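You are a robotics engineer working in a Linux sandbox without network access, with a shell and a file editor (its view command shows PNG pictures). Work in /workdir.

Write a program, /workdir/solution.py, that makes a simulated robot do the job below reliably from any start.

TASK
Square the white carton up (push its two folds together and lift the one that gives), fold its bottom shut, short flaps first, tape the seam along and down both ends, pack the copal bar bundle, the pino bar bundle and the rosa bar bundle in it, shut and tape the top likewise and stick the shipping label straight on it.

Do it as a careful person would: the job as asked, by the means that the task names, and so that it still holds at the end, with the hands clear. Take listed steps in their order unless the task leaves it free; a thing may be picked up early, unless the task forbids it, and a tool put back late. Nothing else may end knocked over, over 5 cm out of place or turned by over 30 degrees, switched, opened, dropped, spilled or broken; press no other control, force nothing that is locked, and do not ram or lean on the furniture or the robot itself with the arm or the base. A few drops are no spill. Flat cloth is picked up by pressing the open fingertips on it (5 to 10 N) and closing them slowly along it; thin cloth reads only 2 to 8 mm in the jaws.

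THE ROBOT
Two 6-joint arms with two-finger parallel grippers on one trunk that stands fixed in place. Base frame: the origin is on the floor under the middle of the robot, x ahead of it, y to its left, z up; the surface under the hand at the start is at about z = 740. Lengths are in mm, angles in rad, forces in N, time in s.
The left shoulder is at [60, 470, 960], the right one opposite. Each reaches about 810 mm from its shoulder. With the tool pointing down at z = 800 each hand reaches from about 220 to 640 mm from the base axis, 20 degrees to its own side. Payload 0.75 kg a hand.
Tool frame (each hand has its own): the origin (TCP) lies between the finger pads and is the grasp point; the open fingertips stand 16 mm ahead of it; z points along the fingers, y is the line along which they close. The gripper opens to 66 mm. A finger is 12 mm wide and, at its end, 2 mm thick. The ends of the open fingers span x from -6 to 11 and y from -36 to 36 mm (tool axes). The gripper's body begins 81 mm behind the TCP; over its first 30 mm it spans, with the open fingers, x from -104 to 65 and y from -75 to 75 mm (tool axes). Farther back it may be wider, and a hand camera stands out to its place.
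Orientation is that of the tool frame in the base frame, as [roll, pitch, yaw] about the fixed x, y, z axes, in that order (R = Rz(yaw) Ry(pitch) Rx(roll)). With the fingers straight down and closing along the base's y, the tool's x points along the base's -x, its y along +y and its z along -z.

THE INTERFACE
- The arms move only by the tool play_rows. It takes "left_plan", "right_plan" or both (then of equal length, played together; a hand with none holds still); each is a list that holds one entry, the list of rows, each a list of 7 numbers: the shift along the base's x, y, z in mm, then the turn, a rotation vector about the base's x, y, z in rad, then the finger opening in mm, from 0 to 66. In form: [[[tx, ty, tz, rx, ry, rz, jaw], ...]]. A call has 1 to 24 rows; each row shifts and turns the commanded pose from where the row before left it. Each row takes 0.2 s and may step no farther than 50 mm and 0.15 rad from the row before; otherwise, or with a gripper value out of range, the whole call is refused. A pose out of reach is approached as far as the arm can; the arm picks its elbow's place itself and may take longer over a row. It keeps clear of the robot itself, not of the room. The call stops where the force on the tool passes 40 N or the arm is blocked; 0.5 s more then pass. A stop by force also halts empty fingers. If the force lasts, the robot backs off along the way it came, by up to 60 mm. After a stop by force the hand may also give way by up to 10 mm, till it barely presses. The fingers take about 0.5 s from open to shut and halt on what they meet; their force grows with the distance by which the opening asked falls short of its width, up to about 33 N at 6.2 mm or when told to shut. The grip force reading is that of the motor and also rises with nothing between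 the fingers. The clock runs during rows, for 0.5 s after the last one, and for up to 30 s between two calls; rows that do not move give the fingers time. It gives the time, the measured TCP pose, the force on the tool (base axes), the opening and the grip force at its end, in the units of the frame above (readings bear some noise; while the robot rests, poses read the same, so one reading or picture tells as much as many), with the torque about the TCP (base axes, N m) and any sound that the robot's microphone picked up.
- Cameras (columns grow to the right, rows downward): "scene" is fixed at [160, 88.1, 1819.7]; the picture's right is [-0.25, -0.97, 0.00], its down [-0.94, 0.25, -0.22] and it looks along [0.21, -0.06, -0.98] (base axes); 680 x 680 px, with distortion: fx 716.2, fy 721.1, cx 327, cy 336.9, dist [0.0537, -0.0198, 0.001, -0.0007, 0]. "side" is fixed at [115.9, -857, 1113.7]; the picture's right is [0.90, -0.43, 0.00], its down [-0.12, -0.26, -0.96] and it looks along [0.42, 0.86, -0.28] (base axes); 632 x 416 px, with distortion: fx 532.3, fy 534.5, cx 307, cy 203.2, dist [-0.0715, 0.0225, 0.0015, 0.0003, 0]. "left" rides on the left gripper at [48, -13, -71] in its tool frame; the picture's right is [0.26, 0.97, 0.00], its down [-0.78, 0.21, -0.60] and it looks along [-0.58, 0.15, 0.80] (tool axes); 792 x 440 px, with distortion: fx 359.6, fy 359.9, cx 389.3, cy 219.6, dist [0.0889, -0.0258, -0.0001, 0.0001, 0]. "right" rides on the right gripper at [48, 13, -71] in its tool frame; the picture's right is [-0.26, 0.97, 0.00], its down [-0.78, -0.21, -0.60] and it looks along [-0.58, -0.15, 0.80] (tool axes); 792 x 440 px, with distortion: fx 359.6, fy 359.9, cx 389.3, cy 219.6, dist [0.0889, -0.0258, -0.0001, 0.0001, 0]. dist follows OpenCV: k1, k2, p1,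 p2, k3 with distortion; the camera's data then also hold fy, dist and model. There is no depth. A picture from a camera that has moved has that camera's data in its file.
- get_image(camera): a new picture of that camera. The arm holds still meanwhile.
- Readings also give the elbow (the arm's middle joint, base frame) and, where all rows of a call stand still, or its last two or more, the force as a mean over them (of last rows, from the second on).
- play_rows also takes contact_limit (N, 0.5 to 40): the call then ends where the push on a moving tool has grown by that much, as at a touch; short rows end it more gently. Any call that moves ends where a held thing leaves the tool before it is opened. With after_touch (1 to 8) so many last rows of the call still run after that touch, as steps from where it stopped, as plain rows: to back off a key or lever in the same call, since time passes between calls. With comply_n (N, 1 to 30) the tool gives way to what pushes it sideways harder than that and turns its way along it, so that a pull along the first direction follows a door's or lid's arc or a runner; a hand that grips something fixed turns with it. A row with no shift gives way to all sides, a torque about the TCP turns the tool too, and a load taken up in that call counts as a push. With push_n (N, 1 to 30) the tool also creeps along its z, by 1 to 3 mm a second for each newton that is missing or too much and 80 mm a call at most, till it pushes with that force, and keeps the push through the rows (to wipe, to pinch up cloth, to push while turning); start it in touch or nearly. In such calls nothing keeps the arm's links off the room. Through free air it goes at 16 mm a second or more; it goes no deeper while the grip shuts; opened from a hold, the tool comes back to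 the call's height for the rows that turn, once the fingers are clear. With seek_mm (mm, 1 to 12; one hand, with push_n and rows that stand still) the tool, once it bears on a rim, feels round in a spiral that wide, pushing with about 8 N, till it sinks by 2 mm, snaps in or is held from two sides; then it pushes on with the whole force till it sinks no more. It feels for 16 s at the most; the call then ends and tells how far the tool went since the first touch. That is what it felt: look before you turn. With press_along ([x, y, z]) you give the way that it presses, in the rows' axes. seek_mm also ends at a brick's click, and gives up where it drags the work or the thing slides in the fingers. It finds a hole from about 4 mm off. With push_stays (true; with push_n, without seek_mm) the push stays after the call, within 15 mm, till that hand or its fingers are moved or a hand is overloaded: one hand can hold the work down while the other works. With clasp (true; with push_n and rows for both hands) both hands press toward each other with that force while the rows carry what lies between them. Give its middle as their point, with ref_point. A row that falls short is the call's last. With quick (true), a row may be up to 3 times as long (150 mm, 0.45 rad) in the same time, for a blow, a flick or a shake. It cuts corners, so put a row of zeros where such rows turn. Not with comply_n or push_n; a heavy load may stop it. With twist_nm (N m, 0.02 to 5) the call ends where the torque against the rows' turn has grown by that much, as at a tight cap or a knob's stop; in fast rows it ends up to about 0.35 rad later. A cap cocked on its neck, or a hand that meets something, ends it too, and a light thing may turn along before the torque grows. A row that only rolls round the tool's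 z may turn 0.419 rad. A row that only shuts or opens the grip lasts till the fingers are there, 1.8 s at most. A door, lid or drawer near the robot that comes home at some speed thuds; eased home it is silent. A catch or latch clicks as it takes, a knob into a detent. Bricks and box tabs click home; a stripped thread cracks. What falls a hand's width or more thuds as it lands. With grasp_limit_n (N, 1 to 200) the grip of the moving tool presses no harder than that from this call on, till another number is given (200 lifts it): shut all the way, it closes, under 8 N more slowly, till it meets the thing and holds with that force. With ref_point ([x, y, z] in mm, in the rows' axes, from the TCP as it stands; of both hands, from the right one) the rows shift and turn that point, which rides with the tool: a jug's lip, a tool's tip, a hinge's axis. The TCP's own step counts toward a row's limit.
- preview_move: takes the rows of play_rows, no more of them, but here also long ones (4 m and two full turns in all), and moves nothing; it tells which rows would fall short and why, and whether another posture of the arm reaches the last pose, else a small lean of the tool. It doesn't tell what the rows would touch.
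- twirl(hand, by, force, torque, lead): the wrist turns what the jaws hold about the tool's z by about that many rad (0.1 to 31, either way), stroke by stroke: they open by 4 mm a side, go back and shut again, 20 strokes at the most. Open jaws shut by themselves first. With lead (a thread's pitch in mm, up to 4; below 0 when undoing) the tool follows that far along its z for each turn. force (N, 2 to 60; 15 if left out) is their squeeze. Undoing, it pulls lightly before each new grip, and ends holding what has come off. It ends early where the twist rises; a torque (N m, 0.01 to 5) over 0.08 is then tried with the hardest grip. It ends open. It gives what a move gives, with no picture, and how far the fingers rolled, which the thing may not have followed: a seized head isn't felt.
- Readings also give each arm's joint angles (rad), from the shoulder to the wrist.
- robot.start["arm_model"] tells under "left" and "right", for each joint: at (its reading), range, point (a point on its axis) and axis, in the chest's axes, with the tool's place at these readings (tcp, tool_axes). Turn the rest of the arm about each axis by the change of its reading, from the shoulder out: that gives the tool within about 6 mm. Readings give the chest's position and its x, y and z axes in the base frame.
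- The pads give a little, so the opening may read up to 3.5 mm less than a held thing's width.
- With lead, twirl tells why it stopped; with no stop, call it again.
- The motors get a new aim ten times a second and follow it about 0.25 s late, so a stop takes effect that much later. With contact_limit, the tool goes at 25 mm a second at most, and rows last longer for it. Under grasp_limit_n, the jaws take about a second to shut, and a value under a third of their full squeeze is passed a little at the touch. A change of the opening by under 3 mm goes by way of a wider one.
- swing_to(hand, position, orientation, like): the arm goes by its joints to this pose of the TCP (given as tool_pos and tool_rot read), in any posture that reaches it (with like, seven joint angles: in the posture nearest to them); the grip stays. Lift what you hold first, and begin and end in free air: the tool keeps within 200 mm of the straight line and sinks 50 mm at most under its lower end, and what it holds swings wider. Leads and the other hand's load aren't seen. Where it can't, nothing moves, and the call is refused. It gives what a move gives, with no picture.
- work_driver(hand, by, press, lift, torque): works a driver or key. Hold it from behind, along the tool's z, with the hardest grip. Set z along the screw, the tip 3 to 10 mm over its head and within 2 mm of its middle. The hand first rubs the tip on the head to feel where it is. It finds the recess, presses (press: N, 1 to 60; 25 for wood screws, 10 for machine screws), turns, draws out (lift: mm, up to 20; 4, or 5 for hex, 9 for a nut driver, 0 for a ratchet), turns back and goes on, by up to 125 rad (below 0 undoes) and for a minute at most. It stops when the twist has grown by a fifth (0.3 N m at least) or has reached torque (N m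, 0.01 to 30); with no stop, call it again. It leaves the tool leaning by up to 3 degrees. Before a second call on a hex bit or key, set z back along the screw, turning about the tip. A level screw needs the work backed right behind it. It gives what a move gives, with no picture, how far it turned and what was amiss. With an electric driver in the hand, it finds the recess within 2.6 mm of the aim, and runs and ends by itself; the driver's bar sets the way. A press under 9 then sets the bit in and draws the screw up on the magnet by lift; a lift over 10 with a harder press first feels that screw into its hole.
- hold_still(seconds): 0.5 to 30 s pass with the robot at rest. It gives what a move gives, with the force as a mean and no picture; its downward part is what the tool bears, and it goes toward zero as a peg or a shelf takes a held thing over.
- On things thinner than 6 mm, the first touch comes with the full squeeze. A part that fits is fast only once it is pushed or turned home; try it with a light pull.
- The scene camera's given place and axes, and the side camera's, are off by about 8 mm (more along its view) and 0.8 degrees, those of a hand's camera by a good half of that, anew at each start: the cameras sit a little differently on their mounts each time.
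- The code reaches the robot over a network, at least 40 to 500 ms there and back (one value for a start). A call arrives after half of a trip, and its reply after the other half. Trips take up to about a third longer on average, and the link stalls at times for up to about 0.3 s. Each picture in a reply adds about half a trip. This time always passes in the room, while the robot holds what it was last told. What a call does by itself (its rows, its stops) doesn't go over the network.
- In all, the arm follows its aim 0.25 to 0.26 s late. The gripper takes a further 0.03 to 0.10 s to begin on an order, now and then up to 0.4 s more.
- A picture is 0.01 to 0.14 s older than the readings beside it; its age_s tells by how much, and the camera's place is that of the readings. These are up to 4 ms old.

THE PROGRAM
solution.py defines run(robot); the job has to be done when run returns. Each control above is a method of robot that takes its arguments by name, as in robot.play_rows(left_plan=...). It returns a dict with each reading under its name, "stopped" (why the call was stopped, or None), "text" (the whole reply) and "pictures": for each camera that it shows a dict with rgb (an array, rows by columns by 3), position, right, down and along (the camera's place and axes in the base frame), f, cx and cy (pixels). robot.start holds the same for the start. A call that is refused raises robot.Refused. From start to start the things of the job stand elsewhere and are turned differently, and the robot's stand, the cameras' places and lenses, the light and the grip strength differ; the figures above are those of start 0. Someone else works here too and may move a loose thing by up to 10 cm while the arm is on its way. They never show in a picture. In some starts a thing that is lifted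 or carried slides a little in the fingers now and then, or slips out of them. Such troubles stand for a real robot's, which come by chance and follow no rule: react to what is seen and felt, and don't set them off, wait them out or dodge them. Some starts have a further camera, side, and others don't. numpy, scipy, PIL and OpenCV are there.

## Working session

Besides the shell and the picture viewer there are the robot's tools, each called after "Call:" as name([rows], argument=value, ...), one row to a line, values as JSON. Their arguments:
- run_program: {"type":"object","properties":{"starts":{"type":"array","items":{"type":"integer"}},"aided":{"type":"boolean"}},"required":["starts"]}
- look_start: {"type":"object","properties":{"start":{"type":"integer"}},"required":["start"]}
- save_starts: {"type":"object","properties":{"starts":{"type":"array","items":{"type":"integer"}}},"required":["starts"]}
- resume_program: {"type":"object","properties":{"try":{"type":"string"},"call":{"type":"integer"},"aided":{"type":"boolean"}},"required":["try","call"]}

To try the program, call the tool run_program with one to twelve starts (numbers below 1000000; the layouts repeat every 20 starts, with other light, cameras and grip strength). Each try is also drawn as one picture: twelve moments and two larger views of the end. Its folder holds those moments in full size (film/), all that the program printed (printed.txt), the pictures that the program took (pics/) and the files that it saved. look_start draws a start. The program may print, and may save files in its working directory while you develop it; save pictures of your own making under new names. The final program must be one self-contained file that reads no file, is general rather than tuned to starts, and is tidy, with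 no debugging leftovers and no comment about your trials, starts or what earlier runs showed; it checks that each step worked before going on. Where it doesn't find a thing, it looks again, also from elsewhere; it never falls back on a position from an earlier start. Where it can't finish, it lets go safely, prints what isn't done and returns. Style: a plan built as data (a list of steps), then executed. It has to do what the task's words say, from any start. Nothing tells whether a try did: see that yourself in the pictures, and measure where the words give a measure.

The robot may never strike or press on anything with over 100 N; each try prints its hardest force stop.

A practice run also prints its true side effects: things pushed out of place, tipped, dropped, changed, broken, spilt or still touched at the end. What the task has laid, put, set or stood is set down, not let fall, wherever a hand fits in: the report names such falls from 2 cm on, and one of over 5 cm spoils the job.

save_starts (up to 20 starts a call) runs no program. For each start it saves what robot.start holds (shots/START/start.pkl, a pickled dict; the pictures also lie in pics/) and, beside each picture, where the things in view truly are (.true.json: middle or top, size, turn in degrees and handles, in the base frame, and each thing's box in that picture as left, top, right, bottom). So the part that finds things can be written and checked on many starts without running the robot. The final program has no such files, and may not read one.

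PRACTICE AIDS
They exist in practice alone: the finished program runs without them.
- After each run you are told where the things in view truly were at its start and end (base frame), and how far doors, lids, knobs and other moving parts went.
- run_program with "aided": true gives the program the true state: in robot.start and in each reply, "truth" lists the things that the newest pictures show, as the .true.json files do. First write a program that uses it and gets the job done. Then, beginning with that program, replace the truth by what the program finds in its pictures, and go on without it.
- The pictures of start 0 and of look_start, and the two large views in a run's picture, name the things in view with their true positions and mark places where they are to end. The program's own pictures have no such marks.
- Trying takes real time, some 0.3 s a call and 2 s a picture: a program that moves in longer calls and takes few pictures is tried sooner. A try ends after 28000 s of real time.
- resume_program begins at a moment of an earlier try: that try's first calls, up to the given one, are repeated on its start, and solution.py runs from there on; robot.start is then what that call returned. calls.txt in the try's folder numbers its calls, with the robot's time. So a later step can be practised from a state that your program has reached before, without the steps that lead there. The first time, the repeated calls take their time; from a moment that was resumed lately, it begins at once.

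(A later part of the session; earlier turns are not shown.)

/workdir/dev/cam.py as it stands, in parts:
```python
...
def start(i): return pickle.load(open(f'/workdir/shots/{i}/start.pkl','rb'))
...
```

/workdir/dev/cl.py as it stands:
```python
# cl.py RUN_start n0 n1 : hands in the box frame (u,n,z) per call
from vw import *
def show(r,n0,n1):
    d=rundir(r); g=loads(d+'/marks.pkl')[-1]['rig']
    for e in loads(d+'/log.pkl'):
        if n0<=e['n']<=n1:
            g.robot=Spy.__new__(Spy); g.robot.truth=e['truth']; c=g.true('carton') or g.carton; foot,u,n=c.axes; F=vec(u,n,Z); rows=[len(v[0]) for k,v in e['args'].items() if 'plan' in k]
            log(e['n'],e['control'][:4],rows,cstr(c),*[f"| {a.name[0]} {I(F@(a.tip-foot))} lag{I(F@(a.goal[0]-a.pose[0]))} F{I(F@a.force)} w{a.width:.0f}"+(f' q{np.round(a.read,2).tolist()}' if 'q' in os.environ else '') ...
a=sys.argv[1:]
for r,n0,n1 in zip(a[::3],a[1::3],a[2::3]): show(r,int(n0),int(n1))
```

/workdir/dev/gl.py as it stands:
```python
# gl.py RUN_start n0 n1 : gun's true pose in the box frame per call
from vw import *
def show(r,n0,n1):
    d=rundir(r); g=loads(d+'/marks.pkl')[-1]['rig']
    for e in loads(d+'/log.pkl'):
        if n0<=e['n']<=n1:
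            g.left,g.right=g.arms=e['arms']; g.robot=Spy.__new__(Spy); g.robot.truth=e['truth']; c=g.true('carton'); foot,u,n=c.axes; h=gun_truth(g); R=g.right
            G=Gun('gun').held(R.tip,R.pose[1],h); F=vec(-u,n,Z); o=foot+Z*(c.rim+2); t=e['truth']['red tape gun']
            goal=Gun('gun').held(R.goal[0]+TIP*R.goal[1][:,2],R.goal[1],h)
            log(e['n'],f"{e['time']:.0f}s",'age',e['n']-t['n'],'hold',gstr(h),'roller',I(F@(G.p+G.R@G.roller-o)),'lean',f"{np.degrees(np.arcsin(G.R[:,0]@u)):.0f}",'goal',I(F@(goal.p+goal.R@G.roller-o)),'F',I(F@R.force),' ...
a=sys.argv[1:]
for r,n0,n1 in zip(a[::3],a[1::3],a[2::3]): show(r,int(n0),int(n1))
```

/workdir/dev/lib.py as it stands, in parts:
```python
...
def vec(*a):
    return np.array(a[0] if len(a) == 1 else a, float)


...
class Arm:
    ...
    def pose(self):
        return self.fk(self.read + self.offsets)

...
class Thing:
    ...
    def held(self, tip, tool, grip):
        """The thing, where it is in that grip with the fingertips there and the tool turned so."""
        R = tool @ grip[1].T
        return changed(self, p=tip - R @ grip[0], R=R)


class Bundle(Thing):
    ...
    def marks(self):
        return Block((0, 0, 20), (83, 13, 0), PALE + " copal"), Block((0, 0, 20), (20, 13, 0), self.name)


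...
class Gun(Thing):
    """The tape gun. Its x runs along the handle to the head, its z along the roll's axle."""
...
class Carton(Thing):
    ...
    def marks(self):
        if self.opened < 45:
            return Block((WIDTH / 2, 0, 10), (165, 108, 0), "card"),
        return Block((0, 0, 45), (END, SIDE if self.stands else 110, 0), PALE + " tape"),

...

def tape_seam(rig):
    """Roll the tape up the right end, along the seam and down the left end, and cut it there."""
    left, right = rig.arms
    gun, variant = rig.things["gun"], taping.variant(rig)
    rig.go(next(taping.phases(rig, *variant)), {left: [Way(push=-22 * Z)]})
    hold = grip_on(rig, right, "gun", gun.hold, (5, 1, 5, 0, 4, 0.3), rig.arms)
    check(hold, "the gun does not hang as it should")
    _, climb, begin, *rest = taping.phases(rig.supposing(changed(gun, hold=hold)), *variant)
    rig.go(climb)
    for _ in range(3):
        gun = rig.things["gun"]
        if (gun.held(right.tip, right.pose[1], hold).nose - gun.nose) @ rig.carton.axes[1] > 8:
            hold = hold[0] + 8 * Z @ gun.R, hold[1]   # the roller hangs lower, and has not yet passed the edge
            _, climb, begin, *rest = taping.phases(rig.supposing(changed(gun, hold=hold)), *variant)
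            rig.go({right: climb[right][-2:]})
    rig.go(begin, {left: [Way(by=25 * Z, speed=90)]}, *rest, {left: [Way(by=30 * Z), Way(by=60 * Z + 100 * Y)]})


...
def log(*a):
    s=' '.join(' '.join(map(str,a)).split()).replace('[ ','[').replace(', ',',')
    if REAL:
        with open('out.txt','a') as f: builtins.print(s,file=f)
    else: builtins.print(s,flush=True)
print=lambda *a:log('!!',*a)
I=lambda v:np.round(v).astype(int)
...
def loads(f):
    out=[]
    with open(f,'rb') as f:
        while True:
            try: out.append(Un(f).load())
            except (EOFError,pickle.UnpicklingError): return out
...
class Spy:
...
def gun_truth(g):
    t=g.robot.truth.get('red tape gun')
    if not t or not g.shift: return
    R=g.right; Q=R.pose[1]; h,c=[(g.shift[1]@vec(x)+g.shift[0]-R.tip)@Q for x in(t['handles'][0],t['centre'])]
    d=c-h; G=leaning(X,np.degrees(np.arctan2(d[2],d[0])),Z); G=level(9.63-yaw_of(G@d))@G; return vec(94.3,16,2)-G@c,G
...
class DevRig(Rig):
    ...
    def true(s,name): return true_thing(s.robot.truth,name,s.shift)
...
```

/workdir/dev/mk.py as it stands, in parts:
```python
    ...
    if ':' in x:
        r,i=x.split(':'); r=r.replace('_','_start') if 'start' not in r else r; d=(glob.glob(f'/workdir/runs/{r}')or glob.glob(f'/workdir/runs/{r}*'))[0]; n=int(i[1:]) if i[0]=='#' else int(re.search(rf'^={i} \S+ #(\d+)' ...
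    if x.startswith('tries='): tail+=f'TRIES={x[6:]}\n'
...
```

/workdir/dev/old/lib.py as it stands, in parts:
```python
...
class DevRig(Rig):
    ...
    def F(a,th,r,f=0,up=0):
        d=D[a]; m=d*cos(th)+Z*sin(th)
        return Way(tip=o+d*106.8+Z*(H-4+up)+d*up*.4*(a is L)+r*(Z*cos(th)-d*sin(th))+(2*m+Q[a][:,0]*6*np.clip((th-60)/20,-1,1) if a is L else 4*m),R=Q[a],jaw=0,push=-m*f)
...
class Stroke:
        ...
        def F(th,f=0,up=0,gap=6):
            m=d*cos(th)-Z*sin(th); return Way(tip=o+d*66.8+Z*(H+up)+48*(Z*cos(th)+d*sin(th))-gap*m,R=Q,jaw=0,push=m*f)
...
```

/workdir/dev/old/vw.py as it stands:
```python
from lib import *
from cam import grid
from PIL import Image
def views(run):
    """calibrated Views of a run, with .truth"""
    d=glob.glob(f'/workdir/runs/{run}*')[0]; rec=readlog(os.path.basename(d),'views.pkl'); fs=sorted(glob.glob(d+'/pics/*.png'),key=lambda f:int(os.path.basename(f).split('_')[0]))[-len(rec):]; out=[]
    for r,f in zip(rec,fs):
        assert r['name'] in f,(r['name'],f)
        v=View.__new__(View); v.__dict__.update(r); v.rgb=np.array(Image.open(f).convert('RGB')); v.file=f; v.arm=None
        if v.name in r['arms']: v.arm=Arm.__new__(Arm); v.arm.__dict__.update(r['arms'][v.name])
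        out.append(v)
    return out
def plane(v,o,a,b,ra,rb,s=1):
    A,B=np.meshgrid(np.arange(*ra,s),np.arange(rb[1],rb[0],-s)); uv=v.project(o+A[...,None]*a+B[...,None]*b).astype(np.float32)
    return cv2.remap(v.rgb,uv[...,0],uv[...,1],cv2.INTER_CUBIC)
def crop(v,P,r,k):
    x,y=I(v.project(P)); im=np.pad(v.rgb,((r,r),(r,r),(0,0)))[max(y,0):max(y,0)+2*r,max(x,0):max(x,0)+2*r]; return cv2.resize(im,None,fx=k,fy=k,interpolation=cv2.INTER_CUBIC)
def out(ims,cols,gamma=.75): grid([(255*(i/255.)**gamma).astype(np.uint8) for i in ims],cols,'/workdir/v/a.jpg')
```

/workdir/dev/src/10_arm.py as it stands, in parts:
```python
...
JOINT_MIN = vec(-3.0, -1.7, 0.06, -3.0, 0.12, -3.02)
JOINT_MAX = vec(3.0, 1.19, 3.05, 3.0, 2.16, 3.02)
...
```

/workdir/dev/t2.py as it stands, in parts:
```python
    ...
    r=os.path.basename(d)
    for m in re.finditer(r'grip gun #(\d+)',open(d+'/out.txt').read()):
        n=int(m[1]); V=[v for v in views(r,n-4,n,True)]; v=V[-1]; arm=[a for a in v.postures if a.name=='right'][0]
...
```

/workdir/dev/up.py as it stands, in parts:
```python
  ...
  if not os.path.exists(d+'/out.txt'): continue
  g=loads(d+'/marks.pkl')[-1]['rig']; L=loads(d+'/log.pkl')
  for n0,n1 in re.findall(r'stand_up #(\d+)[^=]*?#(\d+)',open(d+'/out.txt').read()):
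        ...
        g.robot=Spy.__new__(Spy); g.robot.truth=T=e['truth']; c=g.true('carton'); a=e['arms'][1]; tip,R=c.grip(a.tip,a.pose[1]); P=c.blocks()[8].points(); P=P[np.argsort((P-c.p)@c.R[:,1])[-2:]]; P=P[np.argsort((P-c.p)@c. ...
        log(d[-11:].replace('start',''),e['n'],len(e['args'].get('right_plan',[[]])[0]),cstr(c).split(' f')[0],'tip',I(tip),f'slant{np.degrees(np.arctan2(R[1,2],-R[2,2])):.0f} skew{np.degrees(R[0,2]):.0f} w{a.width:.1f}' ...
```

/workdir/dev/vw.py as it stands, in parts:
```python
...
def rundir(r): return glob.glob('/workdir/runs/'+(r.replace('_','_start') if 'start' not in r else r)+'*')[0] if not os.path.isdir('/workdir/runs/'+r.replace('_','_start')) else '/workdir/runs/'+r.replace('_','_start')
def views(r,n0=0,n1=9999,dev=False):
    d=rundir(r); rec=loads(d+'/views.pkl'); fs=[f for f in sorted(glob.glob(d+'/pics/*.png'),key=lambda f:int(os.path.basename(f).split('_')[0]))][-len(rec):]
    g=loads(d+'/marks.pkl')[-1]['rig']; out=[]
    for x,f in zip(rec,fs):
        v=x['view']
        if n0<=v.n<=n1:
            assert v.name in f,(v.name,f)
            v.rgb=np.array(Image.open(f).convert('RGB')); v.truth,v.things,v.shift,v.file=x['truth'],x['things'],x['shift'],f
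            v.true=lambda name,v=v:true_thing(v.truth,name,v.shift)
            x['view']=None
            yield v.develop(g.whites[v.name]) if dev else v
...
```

View /workdir/v/a.jpg

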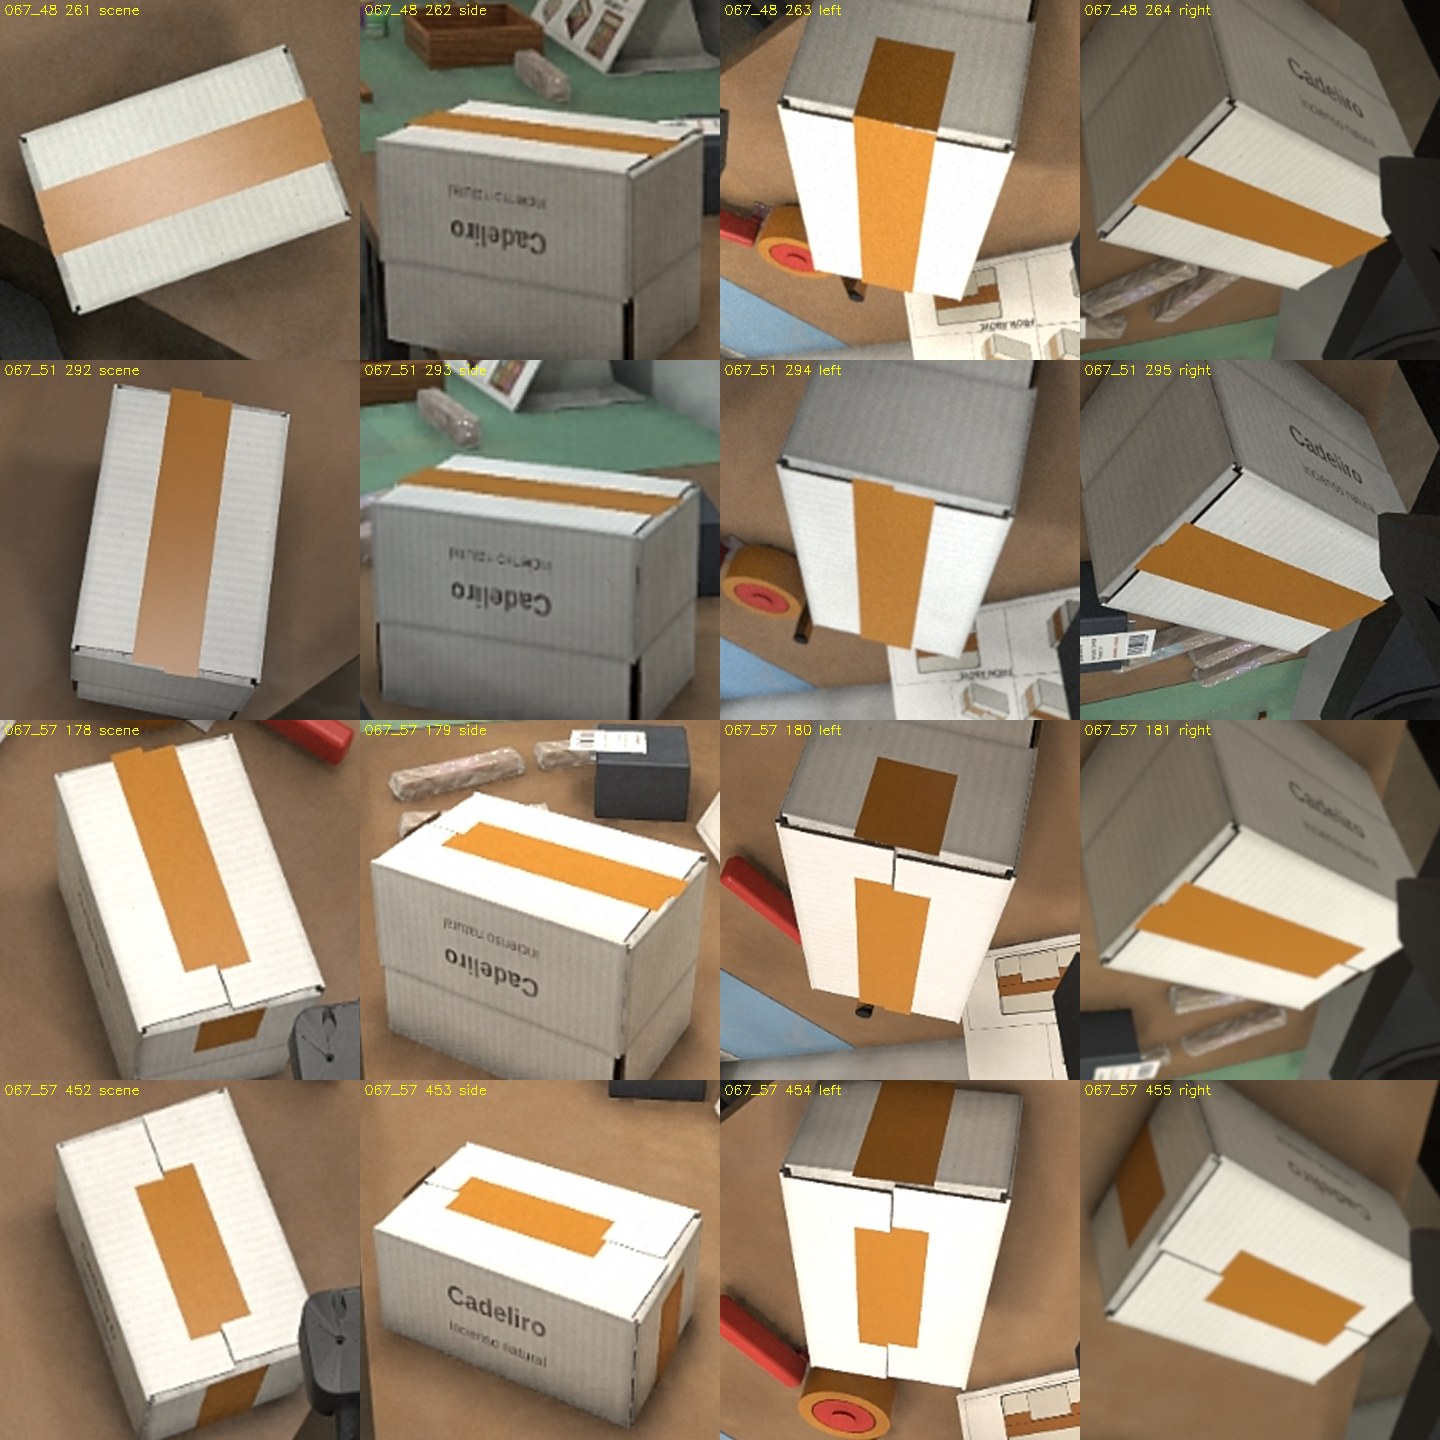

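```bash
cd /workdir/dev && export OMP_NUM_THREADS=1 && cat > tl.py <<'E'
# tl.py RUN... : roller truth through all taping steps
from vw import *
import re
for d in sorted(sum((glob.glob(f'/workdir/runs/{r}*') for r in sys.argv[1:]),[])):
    txt=open(d+'/out.txt').read(); ms=[(m[1],int(m[2])) for m in re.finditer(r'^=\d+ (\S+) #(\d+)',txt,re.M)]; L=None; g=loads(d+'/marks.pkl')[-1]['rig']
    for k,((a,n0),(b,n1)) in enumerate(zip(ms,ms[1:]+[('',9999)])):
        if a!='tape_seam': continue
        L=L or loads(d+'/log.pkl'); seg=txt[txt.index(f'tape_seam #{n0} '):]; seg=seg[:[m.start() for m in re.finditer(r'^=|\Z',seg,re.M)][:3][-1]]
        gg=re.search(r'grip gun #(\d+).*seen(.*?) true.*err(.*)',seg); 
        if not gg: continue
        s=''
        for e in L:
            if int(gg[1])<e['n']<=n1 and 'right_plan' in e['args']:
                g.left,g.right=g.arms=e['arms']; g.robot=Spy.__new__(Spy); g.robot.truth=e['truth']; c=g.true('carton'); foot,u,n=c.axes; h=gun_truth(g); R=g.right
                G=Gun('gun').held(R.tip,R.pose[1],h); F=vec(-u,n,Z); o=foot+Z*(c.rim+2)
                s+=f" {len(e['args']['right_plan'][0])}r{I(F@(G.nose-o))}{np.degrees(np.arcsin(G.R[:,0]@u)):.0f}"+'~'*e['heard'].count('rip')+'S'*('snap' in e['heard'])
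        log(d[-11:-8]+d[-3:].replace('t','_'),n0,'GAPS' if 'gaps' in seg else 'ok',gg[2],'e'+gg[3],s)
E
python3 tl.py 064 067
```

```text
064_41 232 ok [46 -1 -19]/49.4/-0.1 e[0 -4 1] 24r[-121 1 -6]-48~~ 20r[-45 1 12]-13~~ 24r[117 -2 5]47~~~ 16r[120 0 -47]65~~ 11r[132 1 -45]19S 9r[186 -1 49]2
064_41 467 ok [42 -1 -21]/50.2/-0.4 e[0 -3 3] 24r[-118 -2 0]-50~ 20r[-49 -5 11]-12~~ 24r[121 -3 7]47~~~ 16r[120 -5 -41]66~~ 11r[129 -1 -41]20~S 9r[185 -4 59]3
064_42 167 GAPS [47 -1 -14]/52.4/-0.2 e[1 0 3] 24r[-122 3 -8]-47~~ 20r[-46 0 13]-13~~ 24r[121 -7 7]46~~~ 16r[120 -6 -46]65~ 11r[127 -5 -41]20S 9r[190 -7 55]2
064_42 227 GAPS [46 -1 -11]/51.6/-0.4 e[2 1 4] 24r[-122 1 -5]-47~~ 20r[-44 -5 13]-13~~ 24r[123 -6 7]46~~~ 16r[121 -5 -42]65~~ 11r[128 -3 -40]20S 9r[190 -4 57]2
064_44 189 ok [45 -2 -20]/50.7/-0.0 e[0 -5 2] 24r[-122 4 -1]-49~ 20r[-49 -3 13]-12~~ 24r[122 -14 4]47~~~ 16r[122 -11 -46]65~~ 11r[131 -13 -43]20S 9r[184 -13 54]3
064_45 188 ok [48 3 -20]/48.3/0.1 e[0 -4 1] 24r[-121 6 -8]-49~ 20r[-51 3 14]-12~~ 24r[122 -14 6]47~~~ 16r[121 -11 -41]66~~ 11r[129 -16 -44]21S 9r[182 -15 53]4
064_45 442 GAPS [46 3 -20]/48.1/-0.2 e[0 -5 1] 24r[-123 0 -10]-48 20r[-116 -2 6]2 24r[-84 -80 32]9 16r[-81 -73 18]11 11r[-79 -51 5]5 9r[-78 -167 52]3
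067_48 230 GAPS [44 -1 -25]/47.7/-0.1 e[1 -2 4] 24r[-122 3 -18]-48 13r[-101 2 14]-22 11r[-50 3 12]-12~~ 24r[119 2 7]48~~~ 16r[120 4 -41]66~~ 11r[128 0 -42]21S 9r[182 2 54]4
067_48 295 GAPS [44 -2 -27]/46.3/-0.3 e[2 -3 3] 24r[-122 0 -21]-48 13r[-104 0 11]-21 11r[-48 0 11]-12~~ 24r[123 -3 4]47~~~ 16r[120 1 -43]66~ 11r[130 -2 -44]20S 9r[189 0 54]2
067_50 170 ok [41 -1 -17]/45.8/-0.1 e[2 -2 5] 24r[-122 3 -21]-48~ 13r[-99 4 15]-22~ 11r[-46 -2 14]-13~~ 24r[125 -6 5]47~~~ 16r[120 -4 -42]67~ 11r[129 -5 -41]21S 9r[181 -8 53]5
067_51 261 GAPS [45 -2 -23]/46.0/-0.3 e[1 -1 8] 24r[-123 3 -22]-47 13r[-104 5 11]-21 11r[-43 0 12]-13~~ 24r[125 -3 0]47~~~ 16r[119 -3 -49]65 11r[129 -2 -44]20S 9r[190 3 49]2
067_51 326 GAPS [45 -4 -26]/44.3/-0.7 e[1 -2 12] BAD 24r[-124 -1 -26]-46 13r[-112 -5 8]-19 11r[-112 -24 7]4 24r[-121 -22 2]40 16r[-152 -19 -8]61 11r[-161 -28 -51]20 9r[-114 -61 49]5
067_52 211 ok [49 0 -26]/47.7/0.0 e[1 -2 -1] 24r[-123 -1 -20]-47~ 13r[-98 -3 13]-22~ 11r[-47 -1 12]-12~~ 24r[124 -7 6]46~~~ 16r[120 -8 -39]66~~ 11r[131 -8 -42]20S 9r[187 -10 56]3
067_52 426 ok [46 0 -25]/48.3/-0.1 e[0 -2 1] 24r[-123 -2 -21]-47~~ 13r[-99 -2 12]-22 11r[-45 -4 11]-12~~ 24r[123 -7 7]46~~~ 16r[122 -7 -43]65~~ 11r[127 -7 -42]21~S 9r[189 -6 58]2
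067_55 194 ok [43 0 -22]/48.7/0.0 e[2 -1 4] 24r[-123 4 -22]-48~ 13r[-98 2 12]-22~ 11r[-45 6 11]-12~~ 24r[126 0 3]47~~~ 16r[119 -4 -41]67~ 11r[129 -4 -44]21S 9r[182 -1 51]5
067_55 429 ok [44 -1 -23]/48.5/0.1 e[1 -2 3] 24r[-122 0 -22]-48~ 13r[-100 2 12]-22~ 11r[-46 0 10]-12~~ 24r[123 -2 5]47~~~ 16r[121 0 -42]66~~ 11r[129 -2 -45]21~S 9r[184 -1 51]4
067_56 231 ok [41 0 -18]/51.3/-0.0 e[2 -1 1] 24r[-122 3 -20]-48~~ 13r[-99 0 13]-22~ 11r[-45 2 12]-12~ 24r[125 0 7]46~~~ 16r[120 -1 -40]66~ 11r[128 -3 -42]21S 9r[184 2 56]4
067_57 150 GAPS [41 -2 -16]/48.2/-0.2 e[3 0 4] 24r[-122 -1 -12]-50 13r[-99 1 18]-23 11r[-50 -2 12]-12~ 24r[123 1 9]46~~ 16r[120 -1 -40]66~~S 11r[128 -1 -38]21S 9r[181 -1 60]4
067_57 211 ok [44 -3 -16]/47.8/-0.2 e[3 1 4] 24r[-123 4 -20]-48~~ 13r[-98 1 12]-23~ 11r[-43 3 12]-13~ 24r[119 2 3]46~~~ 16r[121 1 -45]65~~ 11r[130 3 -43]20S 9r[185 1 55]3
067_57 423 GAPS [43 -4 -11]/52.0/-0.0 e[2 0 7] 24r[-123 8 -13]-49~ 13r[-100 6 18]-23 11r[-49 4 11]-12 24r[121 6 11]47~~ 16r[121 9 -39]66~~S 11r[130 8 -39]20~S 9r[184 10 59]3
067_57 485 ok [45 -4 -20]/47.2/0.1 e[2 1 6] 24r[-122 4 -19]-49~~~S 13r[-101 6 12]-23~ 11r[-45 6 11]-13~~ 24r[119 6 4]46~~~ 16r[122 7 -45]65~~ 11r[131 4 -45]20~S 9r[187 9 56]2
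```

```bash
cd /workdir/dev && export OMP_NUM_THREADS=1 && python3 gl.py 067_48 238 239 067_48 304 304 067_51 269 270 067_57 156 157 067_57 430 430 067_57 218 218 067_52 219 220 067_55 203 203 067_56 240 240 067_50 179 179 064_41 240 240 064_44 197 197 2>&1 | cut -c1-200
```

```text
239 400s age 0 hold [44 0 -22]/47.7/-2.2 roller [-122 3 -18] lean -48 goal [-105 2 12] F [-3 1 -7] push [3 0 0] w 21.6 | L [34 -5 5] [0 1 13] [369 -149 -42] k-89 z115 o89 f[90 92 90 91] 0
304 538s age 0 hold [45 0 -24]/46.7/-2.6 roller [-122 0 -21] lean -48 goal [-105 2 12] F [-3 -1 -7] push [3 0 0] w 21.6 | L [34 -7 5] [-1 0 12] [370 -146 -42] k-90 z114 o89 f[90 92 90 90] 0
270 469s age 0 hold [49 -3 -20]/46.2/-3.6 roller [-123 3 -22] lean -47 goal [-109 4 12] F [-3 0 -7] push [3 0 0] w 22.0 | L [40 -11 7] [-3 -1 15] [371 -152 -43] k-90 z114 o88 f[90 90 90 90] 0
220 446s age 0 hold [50 1 -23]/47.0/-2.6 roller [-123 -1 -20] lean -47 goal [-104 1 11] F [-4 0 -7] push [3 0 0] w 21.9 | L [39 -1 8] [-1 0 13] [362 -156 -43] k-90 z114 o89 f[90 92 90 91] 1
203 420s age 0 hold [44 1 -18]/48.5/-2.4 roller [-123 4 -22] lean -48 goal [-106 3 12] F [-4 0 -8] push [3 0 0] w 21.8 | L [31 -4 5] [-2 1 13] [368 -145 -37] k-90 z114 o88 f[90 90 90 90] 1
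240 474s age 0 hold [41 2 -16]/51.4/-2.6 roller [-122 3 -20] lean -48 goal [-104 3 11] F [-5 0 -6] push [3 0 0] w 21.8 | L [34 -1 6] [-3 -2 15] [358 -154 -42] k-90 z114 o87 f[90 91 90 90] 2
179 425s age 0 hold [45 -1 -19]/48.0/-1.9 roller [-99 4 15] lean -22 goal [-105 6 15] F [-2 4 -4] push [3 0 0] w 21.6 | L [36 -10 7] [-5 -1 13] [346 -133 -49] k-90 z114 o90 f[90 92 90 90] 1
240 404s age 0 hold [43 -2 -17]/49.5/-1.8 roller [-121 1 -6] lean -48 goal [-56 3 6] F [-4 -1 -7] push [3 0 -6] w 21.8 | L [35 2 7] [-5 2 14] [378 -153 -46] k-90 z114 o90 f[90 90 90 91] 2
197 366s age 0 hold [48 -3 -13]/49.7/-1.4 roller [-122 4 -1] lean -49 goal [-56 3 13] F [-3 0 -6] push [3 0 -6] w 21.7 | L [35 0 6] [-5 2 14] [384 -153 -50] k-90 z114 o91 f[90 90 90 91] 1
```

```bash
cd /workdir/dev && export OMP_NUM_THREADS=1 && python3 cl.py 067_54 192 197 2>&1 | cut -c1-210; python3 cl.py 067_48 179 183 2>&1 | cut -c1-210;  python3 cl.py 067_55 157 163 2>&1 | cut -c1-210; grep -h -A3 'fold_short_flaps' ../runs/067_start*/out.txt | grep -E '^=9|^=24|^=10|^=25|plan' | cut -c1-100
```

```text
192 play [16,16] [364 -152 -39] k-90 z114 o87 f[-1 1 0 -1] | l [-154 1 271] lag[-2 1 -3] F[-2 2 0] w0 | r [130 -2 270] lag[1 0 -3] F[-2 -4 -2] w0
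193 play [24,24] [364 -154 -39] k-90 z114 o89 f[-1 118 0 147] | l [-86 -1 157] lag[-15 1 115] F[9 -3 8] w0 | r [83 1 124] lag[-24 1 147] F[-9 -4 2] w0
194 play [24,24] [365 -154 -38] k-90 z114 o89 f[-1 114 0 147] | l [-86 -1 157] lag[-16 1 115] F[11 -3 6] w0 | r [83 1 124] lag[-25 1 147] F[-10 -3 2] w0
195 play [24,24] [365 -154 -39] k-90 z114 o89 f[-1 112 0 147] | l [-86 -1 158] lag[-16 1 114] F[10 -1 5] w0 | r [83 1 124] lag[-25 0 147] F[-9 -2 3] w0
196 play [10,10] [373 -163 -39] k-90 z114 o87 f[-1 65 0 89] | l [-109 0 280] lag[-1 1 -6] F[-1 1 -2] w0 | r [46 3 273] lag[1 1 -2] F[0 0 -1] w0
197 play [14,14] [373 -163 -39] k-90 z114 o87 f[-1 65 0 89] | l [-194 89 317] lag[-2 -1 -2] F[3 -2 1] w66 | r [-32 -199 313] lag[1 -1 3] F[1 2 2] w66
179 play [24,24] [363 -151 -39] k-90 z114 o88 f[-1 132 -1 147] | l [-85 -2 153] lag[-17 2 118] F[11 -3 7] w0 | r [81 0 124] lag[-24 0 147] F[-10 -5 0] w0
180 play [24,24] [363 -151 -39] k-90 z114 o88 f[-1 132 -1 147] | l [-86 -3 154] lag[-17 2 118] F[9 -2 6] w0 | r [82 0 124] lag[-25 0 147] F[-9 -4 1] w0
181 play [24,24] [364 -151 -39] k-90 z114 o88 f[-1 131 -1 147] | l [-87 -3 155] lag[-16 3 117] F[8 -1 6] w0 | r [82 -1 124] lag[-25 -1 147] F[-10 -2 2] w0
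182 play [10,10] [363 -151 -39] k-90 z114 o88 f[-1 79 -1 89] | l [-99 -2 279] lag[-1 2 -6] F[0 1 -2] w0 | r [55 1 273] lag[2 0 -2] F[0 -1 -2] w0
183 play [14,14] [363 -151 -39] k-90 z114 o88 f[-1 79 -1 89] | l [-187 83 318] lag[-2 1 -2] F[4 -2 2] w66 | r [-17 -202 315] lag[-1 -1 0] F[1 2 1] w66
157 hold [] [363 -143 -36] k-90 z114 o86 f[-1 0 0 0] | l [-182 88 316] lag[0 -1 0] F[4 -1 2] w66 | r [-30 -211 314] lag[2 -1 1] F[1 2 3] w66
162 play [16,16] [363 -143 -36] k-90 z114 o86 f[-1 0 0 0] | l [-156 3 271] lag[-2 0 -4] F[-3 3 0] w0 | r [126 -3 272] lag[4 0 -3] F[-4 -5 -3] w0
163 play [24,24] [364 -147 -34] k-90 z114 o88 f[-1 141 -2 148] | l [-86 5 146] lag[-16 -2 126] F[10 -3 4] w0 | r [83 -1 124] lag[-24 4 147] F[-10 -5 1] w0
=9 fold_short_flaps #177 264s [360 -149 -39] k-90 z114 o90 f[0 -1 -1 -1]
=9 fold_short_flaps #197 306s
=10 fold_long_flaps #208 334s [367 -152 -40] k-90 z114 o90 f[-1 92 -1 89]
=9 fold_short_flaps #273 471s
=10 fold_long_flaps #273 471s
=9 fold_short_flaps #184 317s [366 -153 -41] k-90 z114 o88 f[-1 0 0 -1]
=10 fold_long_flaps #195 347s [370 -156 -41] k-90 z114 o89 f[-1 80 0 89]
=9 fold_short_flaps #236 422s [354 -153 -43] k-90 z114 o93 f[2 82 40 88]
=10 fold_long_flaps #236 422s
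=9 fold_short_flaps #138 315s [339 -134 -46] k-90 z114 o90 f[0 1 0 -1]
=10 fold_long_flaps #149 348s [343 -138 -47] k-90 z114 o90 f[0 92 0 89]
=24 fold_short_flaps #388 871s [336 -190 -52] k90 z50 o90 f[-48 1 -50 7]
=25 fold_long_flaps #399 904s [340 -194 -52] k90 z50 o90 f[-48 92 -50 89]
=24 fold_short_flaps #413 935s
=25 fold_long_flaps #424 967s [344 -195 -52] k90 z50 o90 f[-48 92 -50 89]
=9 fold_short_flaps #228 366s [359 -151 -41] k-90 z114 o90 f[0 -1 -1 0]
=10 fold_long_flaps #239 396s [365 -156 -41] k-90 z114 o90 f[0 89 -1 89]
=9 fold_short_flaps #304 546s
=10 fold_long_flaps #304 546s
=9 fold_short_flaps #178 333s [357 -151 -41] k-90 z114 o91 f[0 0 0 0]
=10 fold_long_flaps #189 364s [361 -156 -41] k-90 z114 o91 f[0 92 -1 89]
=24 fold_short_flaps #393 785s [357 -155 -40] k90 z50 o89 f[-47 1 -48 5]
=25 fold_long_flaps #404 816s [361 -160 -41] k90 z50 o89 f[-47 92 -48 89]
=9 fold_short_flaps #191 327s [364 -152 -39] k-90 z114 o87 f[-1 1 0 -1]
=9 fold_short_flaps #211 373s
=9 fold_short_flaps #161 308s [363 -143 -36] k-90 z114 o86 f[-1 0 0 0]
=10 fold_long_flaps #172 340s [367 -148 -34] k-90 z114 o88 f[-1 86 -2 89]
=24 fold_short_flaps #396 798s [358 -153 -42] k90 z50 o88 f[-48 1 -47 7]
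=25 fold_long_flaps #407 828s [362 -155 -42] k90 z50 o88 f[-48 92 -47 89]
=9 fold_short_flaps #165 291s [354 -150 -40] k-90 z114 o90 f[0 0 0 0]
=10 fold_long_flaps #176 322s [357 -152 -40] k-90 z114 o89 f[0 91 0 89]
=9 fold_short_flaps #118 204s [365 -155 -41] k-90 z114 o88 f[-1 0 0 -1]
=10 fold_long_flaps #129 232s [369 -160 -41] k-90 z114 o89 f[-1 92 -1 88]
=9 fold_short_flaps #190 350s
=10 fold_long_flaps #190 350s
=24 fold_short_flaps #391 683s [359 -156 -41] k90 z50 o88 f[-45 1 -50 6]
=25 fold_long_flaps #402 711s [366 -161 -41] k90 z50 o88 f[-45 91 -50 88]
=24 fold_short_flaps #464 829s
=25 fold_long_flaps #464 829s
```

```bash
cd /workdir/dev && export OMP_NUM_THREADS=1 && grep -A12 '^=23' ../runs/067_start50/out.txt | head -16 | cut -c1-170; cat > t1.py <<'E'
from vw import *
L=loads(rundir('067_50')+'/log.pkl')
for e in L:
    if 400<=e['n']<=403: print(e['n'],e['control'],[(a.name,np.round(a.read,2).tolist(),I(a.tip)) for a in e['arms']])
print(JOINT_MIN.tolist(),JOINT_MAX.tolist())
E
python3 t1.py; sed -n '400,403p' ../runs/067_start50/calls.txt | cut -c1-400; cat src/10_arm.py | sed -n 55,97p; sed -n '/^=5/,/^!!/p' ../runs/067_start53/out.txt | head -14 | cut -c1-150; sed -n '/^=5/,/^=7/p' ../runs/067_start51/out.txt | cut -c1-150
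```

```text
=23 bring #373 814s
choose work [337 -186 -52] m7 28s
plan carry the carton by its short flaps (45,0,1,-1) m2 l.reach[13]
see carton #379 [319 -63 -74] k89 z49 o90 f[-44 1 -56 6] s[7,7] moved[0 0 0] err[1 0 -1 0 0 4 1 -6 -1]
see carton #388 [336 -190 -52] k89 z49 o90 f[-45 1 -50 9] s[7,7] moved[-1 -4 0] err[0 0 -1 0 0 3 0 0 2]
=24 fold_short_flaps #388 871s [336 -190 -52] k90 z50 o90 f[-48 1 -50 7]
see carton #399 [340 -193 -52] k89 z49 o90 f[-45 91 -50 87] s[8] moved[4 -3 0] err[0 0 -1 0 0 3 -1 1 -2]
=25 fold_long_flaps #399 904s [340 -194 -52] k90 z50 o90 f[-48 92 -50 89]
!! Could not fold the long top flaps: a move was cut short (out of reach).
see carton #413 [340 -193 -52] k89 z49 o90 f[-44 90 -50 87] s[8] moved[0 0 0] err[0 1 -1 0 0 4 -1 0 -2]
=23 bring #413 935s
=24 fold_short_flaps #413 935s
see carton #424 [343 -194 -52] k89 z49 o90 f[-45 91 -49 87] s[8] moved[3 -1 0] err[0 0 -1 0 0 3 -1 1 -2]
=25 fold_long_flaps #424 967s [344 -195 -52] k90 z50 o90 f[-48 92 -50 89]
!! Could not fold the long top flaps: a move was cut short (out of reach).
see carton #438 [344 -194 -52] k89 z49 o90 f[-44 91 -50 87] s[8] moved[0 0 0] err[0 0 -1 0 0 4 -1 0 -2]
!! 400 play_rows [('left',[0.84,0.82,0.83,0.7,1.02,-0.58],array([413,-96,950])),('right',[0.65,-0.68,2.5,0.42,0.93,1.58],array([207,-272,971]))]
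!! 401 play_rows [('left',[0.84,0.82,0.83,0.7,1.02,-0.58],array([414,-96,951])),('right',[0.66,-0.64,2.64,0.52,0.68,2.34],array([216,-266,936]))]
!! 402 play_rows [('left',[0.84,0.9,0.97,0.79,0.86,-0.76],array([414,-95,864])),('right',[0.66,-0.44,2.78,0.93,0.4,1.87],array([215,-266,870]))]
!! 403 play_rows [('left',[0.81,0.77,1.01,0.77,0.93,-0.72],array([420,-75,927])),('right',[0.66,-0.44,2.79,0.93,0.39,1.88],array([214,-266,869]))]
!! [-3.0,-1.7,0.06,-3.0,0.12,-3.02] [3.0,1.19,3.05,3.0,2.16,3.02]
400 912.5 s play_rows
401 915.7 s play_rows
402 917.3 s play_rows
403 919.9 s play_rows
        M = (about_y(-fore) @ about_z(-pan) @ R).T
        return vec(s * pan, lift, fore - lift, s * np.arctan2(M[2, 1], M[2, 0]),
                   np.arccos(np.clip(M[2, 2], -1, 1)), s * np.arctan2(M[1, 2], -M[0, 2])).T

    def slack(self, p, R):
        """How far a pose lies inside the arm's range, roughly in mm."""
        q = self.ik(p, R) - self.offsets
        stretch = norm(p - HAND * R[..., 2] - self.shoulder)
        return np.minimum(REACH - stretch, 300 * np.minimum(q - JOINT_MIN, JOINT_MAX - q).min(-1))

    def load(self, q, push):
        """Torque on each joint from the weights and from a push of the fingertips."""
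        points, axes, (p, R) = self.chain(q)
        shoulder, elbow, wrist = points[1:4]
        forces = ((2, -7.8 * Z, 0.3 * shoulder + 0.7 * elbow), (3, -7.4 * Z, 0.35 * elbow + 0.65 * wrist),
                  (6, -7.3 * Z, wrist + R @ vec(-10, 0, 95)), (6, -push, p + TIP * R[:, 2]),
                  (6, -self.carried[0] * Z, p + R @ self.carried[1]))
        return sum((np.cross(at - points, force) * axes).sum(1) * (np.arange(6) < joints)
                   for joints, force, at in forces) / 1000

    @property
    def pose(self):
        return self.fk(self.read + self.offsets)

    @property
    def tip(self):
        p, R = self.pose
        return p + TIP * R[:, 2]

    def toward(self, point):
        """The level direction from the shoulder to a point."""
        return heading(yaw_of(point - self.shoulder))

    def aim_for(self, p, R, push):
        """Take on a new goal; give the aim that makes up for the joints' friction and give."""
        q = self.ik(p, R)
        self.lead = np.clip(self.lead + (q - self.ik(*self.goal)) / 0.0015, -1, 1)
        self.goal, self.push = (p, R), push
        load = self.load(q, push)
        friction = FRICTION + LOAD_FRICTION * np.abs(load)
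        return self.fk(q - self.offsets + friction * self.lead - COMPLIANCE * load)


=5 bring #81 127s [449 -221 -84]
choose work [377 -136 -72] m12 7s
see carton #86 [451 -222 -85] s[9] moved[-1 -1 0] err[1 -1 2 0]
see carton #94 [399 -156 -87] s[9] moved[22 -20 -15] err[0 0 3 0]
choose work [359 -118 -78] m11 4s
see carton #100 [399 -156 -87] s[9] moved[0 0 0] err[-1 -1 4 0]
see carton #108 [399 -152 -89] s[9] moved[40 -34 -11] err[-1 -1 4 0]
choose work [359 -118 -78] m11 5s
!! Could not place the flat carton: the carton does not stay where it is put.
=5 bring #117 187s [400 -152 -89]
choose work [359 -118 -78] m11 5s
see carton #123 [400 -152 -89] s[9] moved[0 0 0] err[0 -1 3 0]
see carton #131 [401 -149 -91] s[9] moved[42 -31 -13] err[0 -1 4 0]
choose work [359 -118 -78] m11 5s
=5 bring #81 131s
choose work [377 -118 -72] m12 6s
see carton #86 [461 -193 -84] s[9] moved[-2 0 0] err[0 0 1 0]
see carton #94 [404 -129 -93] s[9] moved[27 -11 -21] err[0 1 2 0]
choose work [359 -100 -78] m10 4s
see carton #100 [404 -129 -94] s[9] moved[0 0 0] err[-1 1 2 0]
#102 play_rows | l [385 -23 760] F[-2 4 1] w0 | r [394 -314 752] F[3 3 4] w0
!! Could not place the flat carton: a move was cut short (stopped in row 13 (right hand): the force on the tool passed its limit at 40 N (the readings
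see carton #113 [403 -128 -93] s[9] moved[0 1 0] err[0 1 2 0]
=5 bring #113 183s [403 -129 -93]
choose work [377 -118 -78] m11 4s
see carton #119 [403 -128 -93] s[9] moved[0 -1 0] err[0 0 1 0]
see carton #127 [398 -127 -88] s[9] moved[21 -9 -10] err[0 1 3 0]
choose work [377 -118 -78] m11 2s
see carton #133 [398 -128 -88] s[9] moved[0 -1 0] err[0 0 2 0]
see carton #141 [380 -119 -78] s[9] moved[3 -1 0] err[0 1 3 0]
=6 square_up #141 221s [379 -120 -78]
see carton #147 [379 -119 -78] s[8] moved[-1 -1 0] err[0 0 2 0]
floors {'l': 1.7,'r': 3.0}
!! Could not square the carton: the finger slips over the fold.
see carton #167 [386 -156 -78] s[9] moved[7 -36 0] err[0 1 3 0]
=5 bring #167 255s [385 -157 -78]
=6 square_up #167 255s
see carton #173 [385 -157 -78] s[8] moved[-1 -1 0] err[-1 0 2 0]
floors {'l': 1.9,'r': 1.6}
see carton #196 [389 -183 -78] k0 z70 o92 f[0 0 0 0] s[8] moved[4 -26 0] err[-1 1 1 0 0 0 0 0 0]
=7 stand_up #196 305s [390 -184 -78] k-0 z69 o92 f[0 0 0 0]
```

```bash
cd /workdir/dev && export OMP_NUM_THREADS=1 && python3 cl.py 067_53 87 90 2>&1 | cut -c1-190; python3 cl.py 067_53 101 103 2>&1 | cut -c1-190; python3 cl.py 067_51 101 103 | cut -c1-190; grep -h -A4 '^=5 bring' ../runs/06[467]*/out.txt | grep -E '^see|choose' | grep -v 'moved\[-\?[0-2] -\?[0-2] 0\]' | cut -c1-70 | paste - - | head -24; ./vw.py 067_53 83 83 067_53 97 100 r=300 s=380 cols=3
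```

```text
87 play [1] [450 -221 -85] | l [-449 -122 129] lag[-1 -6 -5] F[1 0 -2] w38 | r [62 0 99] lag[4 0 -1] F[-3 4 -1] w0
88 play [22] [399 -156 -87] | l [-376 -95 130] lag[0 -6 -5] F[0 1 0] w38 | r [39 -6 101] lag[3 2 -3] F[1 -1 -2] w0
89 play [10,10] [399 -156 -87] | l [-207 -108 316] lag[1 -1 -1] F[-3 -2 -2] w66 | r [117 -170 314] lag[2 -1 1] F[-1 2 1] w66
90 hold [] [399 -156 -87] | l [-206 -108 316] lag[0 -1 -1] F[-3 -2 -2] w66 | r [118 -171 314] lag[2 0 1] F[-1 3 1] w66
101 play [1,1] [399 -156 -87] | l [-90 1 100] lag[0 -2 -2] F[-3 -1 0] w0 | r [191 -1 98] lag[0 0 1] F[-1 2 -3] w0
102 play [22,22] [400 -152 -89] | l [-120 -57 104] lag[-2 -1 -5] F[0 0 -2] w0 | r [151 -5 99] lag[1 1 0] F[0 0 -2] w0
103 play [10,10] [400 -152 -89] | l [-214 -133 319] lag[-3 0 -4] F[1 0 -2] w66 | r [116 -176 313] lag[3 0 1] F[0 1 -2] w66
101 play [1,1] [404 -129 -93] | l [-92 3 99] lag[1 -3 0] F[-4 -2 1] w0 | r [188 -2 99] lag[1 -1 -1] F[-2 2 -1] w0
102 play [22,22] [404 -133 -93] | l [-110 -24 20] lag[0 0 0] F[-4 -2 1] w0 | r [181 -2 12] lag[0 0 0] F[-3 3 4] w0
103 play [8] [404 -134 -93] | l [-113 -27 90] lag[-7 -5 -13] F[4 1 -2] w10 | r [181 -2 12] lag[0 0 0] F[-2 2 3] w0
choose work [369 -100 -88] m10 1s	see carton #72 [372 -96 -89] s[9] moved[3 4 -1] err[0 1 2 0]
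see carton #106 [387 -122 -115] k0 z70 o92 f[0 0 0 0] s[8] moved[-8 -1	choose work [387 -160 -88] m14 2s
choose work [387 -136 -88] m10 1s	see carton #129 [384 -135 -87] s[8] moved[-3 1 1] err[1 1 1 0]
see carton #106 [388 -117 -88] k0 z70 o91 f[0 0 0 0] s[8] moved[-2 -21	choose work [387 -100 -88] m17 0s
see carton #95 [390 -103 -87] s[9] moved[3 -3 1] err[1 2 1 0]	choose work [387 -100 -88] m15 0s
see carton #94 [389 -99 -89] s[9] moved[2 1 -1] err[1 -1 2 0]	choose work [387 -100 -82] m12 1s
see carton #118 [386 -104 -81] s[9] moved[-1 -4 1] err[1 1 0 0]	choose work [387 -118 -88] m10 0s
see carton #72 [385 -120 -87] s[7,7] moved[-2 -2 1] err[0 1 2 0]	choose work [351 -118 -88] m10 5s
see carton #94 [339 -119 -74] s[9] moved[-12 -1 14] err[1 1 2 0]	choose work [351 -100 -88] m10 5s
choose work [351 -160 -88] m10 13s	see carton #117 [363 -165 -93] s[9] moved[12 -5 -5] err[0 1 1 0]
choose work [351 -136 -82] m10 9s	choose work [351 -118 -82] m15 7s
see carton #94 [348 -121 -76] s[9] moved[-3 -3 6] err[0 0 3 0]	choose work [369 -100 -88] m12 1s
see carton #116 [408 -113 -121] s[1,9] moved[39 -13 -33] err[0 0 2 0]	choose work [369 -100 -88] m13 1s
choose work [387 -100 -88] m15 0s	see carton #96 [385 -101 -89] s[9] moved[-2 -1 -1] err[0 0 1 -1]
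see carton #132 [384 -206 -101] k0 z70 o91 f[0 0 0 0] s[8] moved[-2 -1	choose work [395 -100 -84] m12 0s
see carton #113 [430 -110 -114] s[1,9] moved[35 -10 -30] err[1 -1 0 0]	choose work [395 -100 -78] m13 1s
see carton #120 [393 -105 -77] s[9] moved[-2 -5 1] err[1 1 1 0]	choose work [377 -136 -84] m8 3s
see carton #72 [376 -137 -83] s[9] moved[-1 -1 1] err[1 0 2 0]	choose work [377 -118 -72] m12 6s
see carton #94 [404 -129 -93] s[9] moved[27 -11 -21] err[0 1 2 0]	choose work [359 -100 -78] m10 4s
choose work [377 -118 -78] m11 4s	see carton #127 [398 -127 -88] s[9] moved[21 -9 -10] err[0 1 3 0]
choose work [377 -118 -78] m11 2s	see carton #196 [389 -183 -78] k0 z70 o92 f[0 0 0 0] s[8] moved[4 -26 
choose work [377 -190 -78] m11 13s	see carton #117 [376 -192 -75] s[9] moved[-1 -2 3] err[1 1 0 0]
choose work [377 -136 -72] m12 7s	see carton #94 [399 -156 -87] s[9] moved[22 -20 -15] err[0 0 3 0]
choose work [359 -118 -78] m11 4s	choose work [359 -118 -78] m11 5s
```

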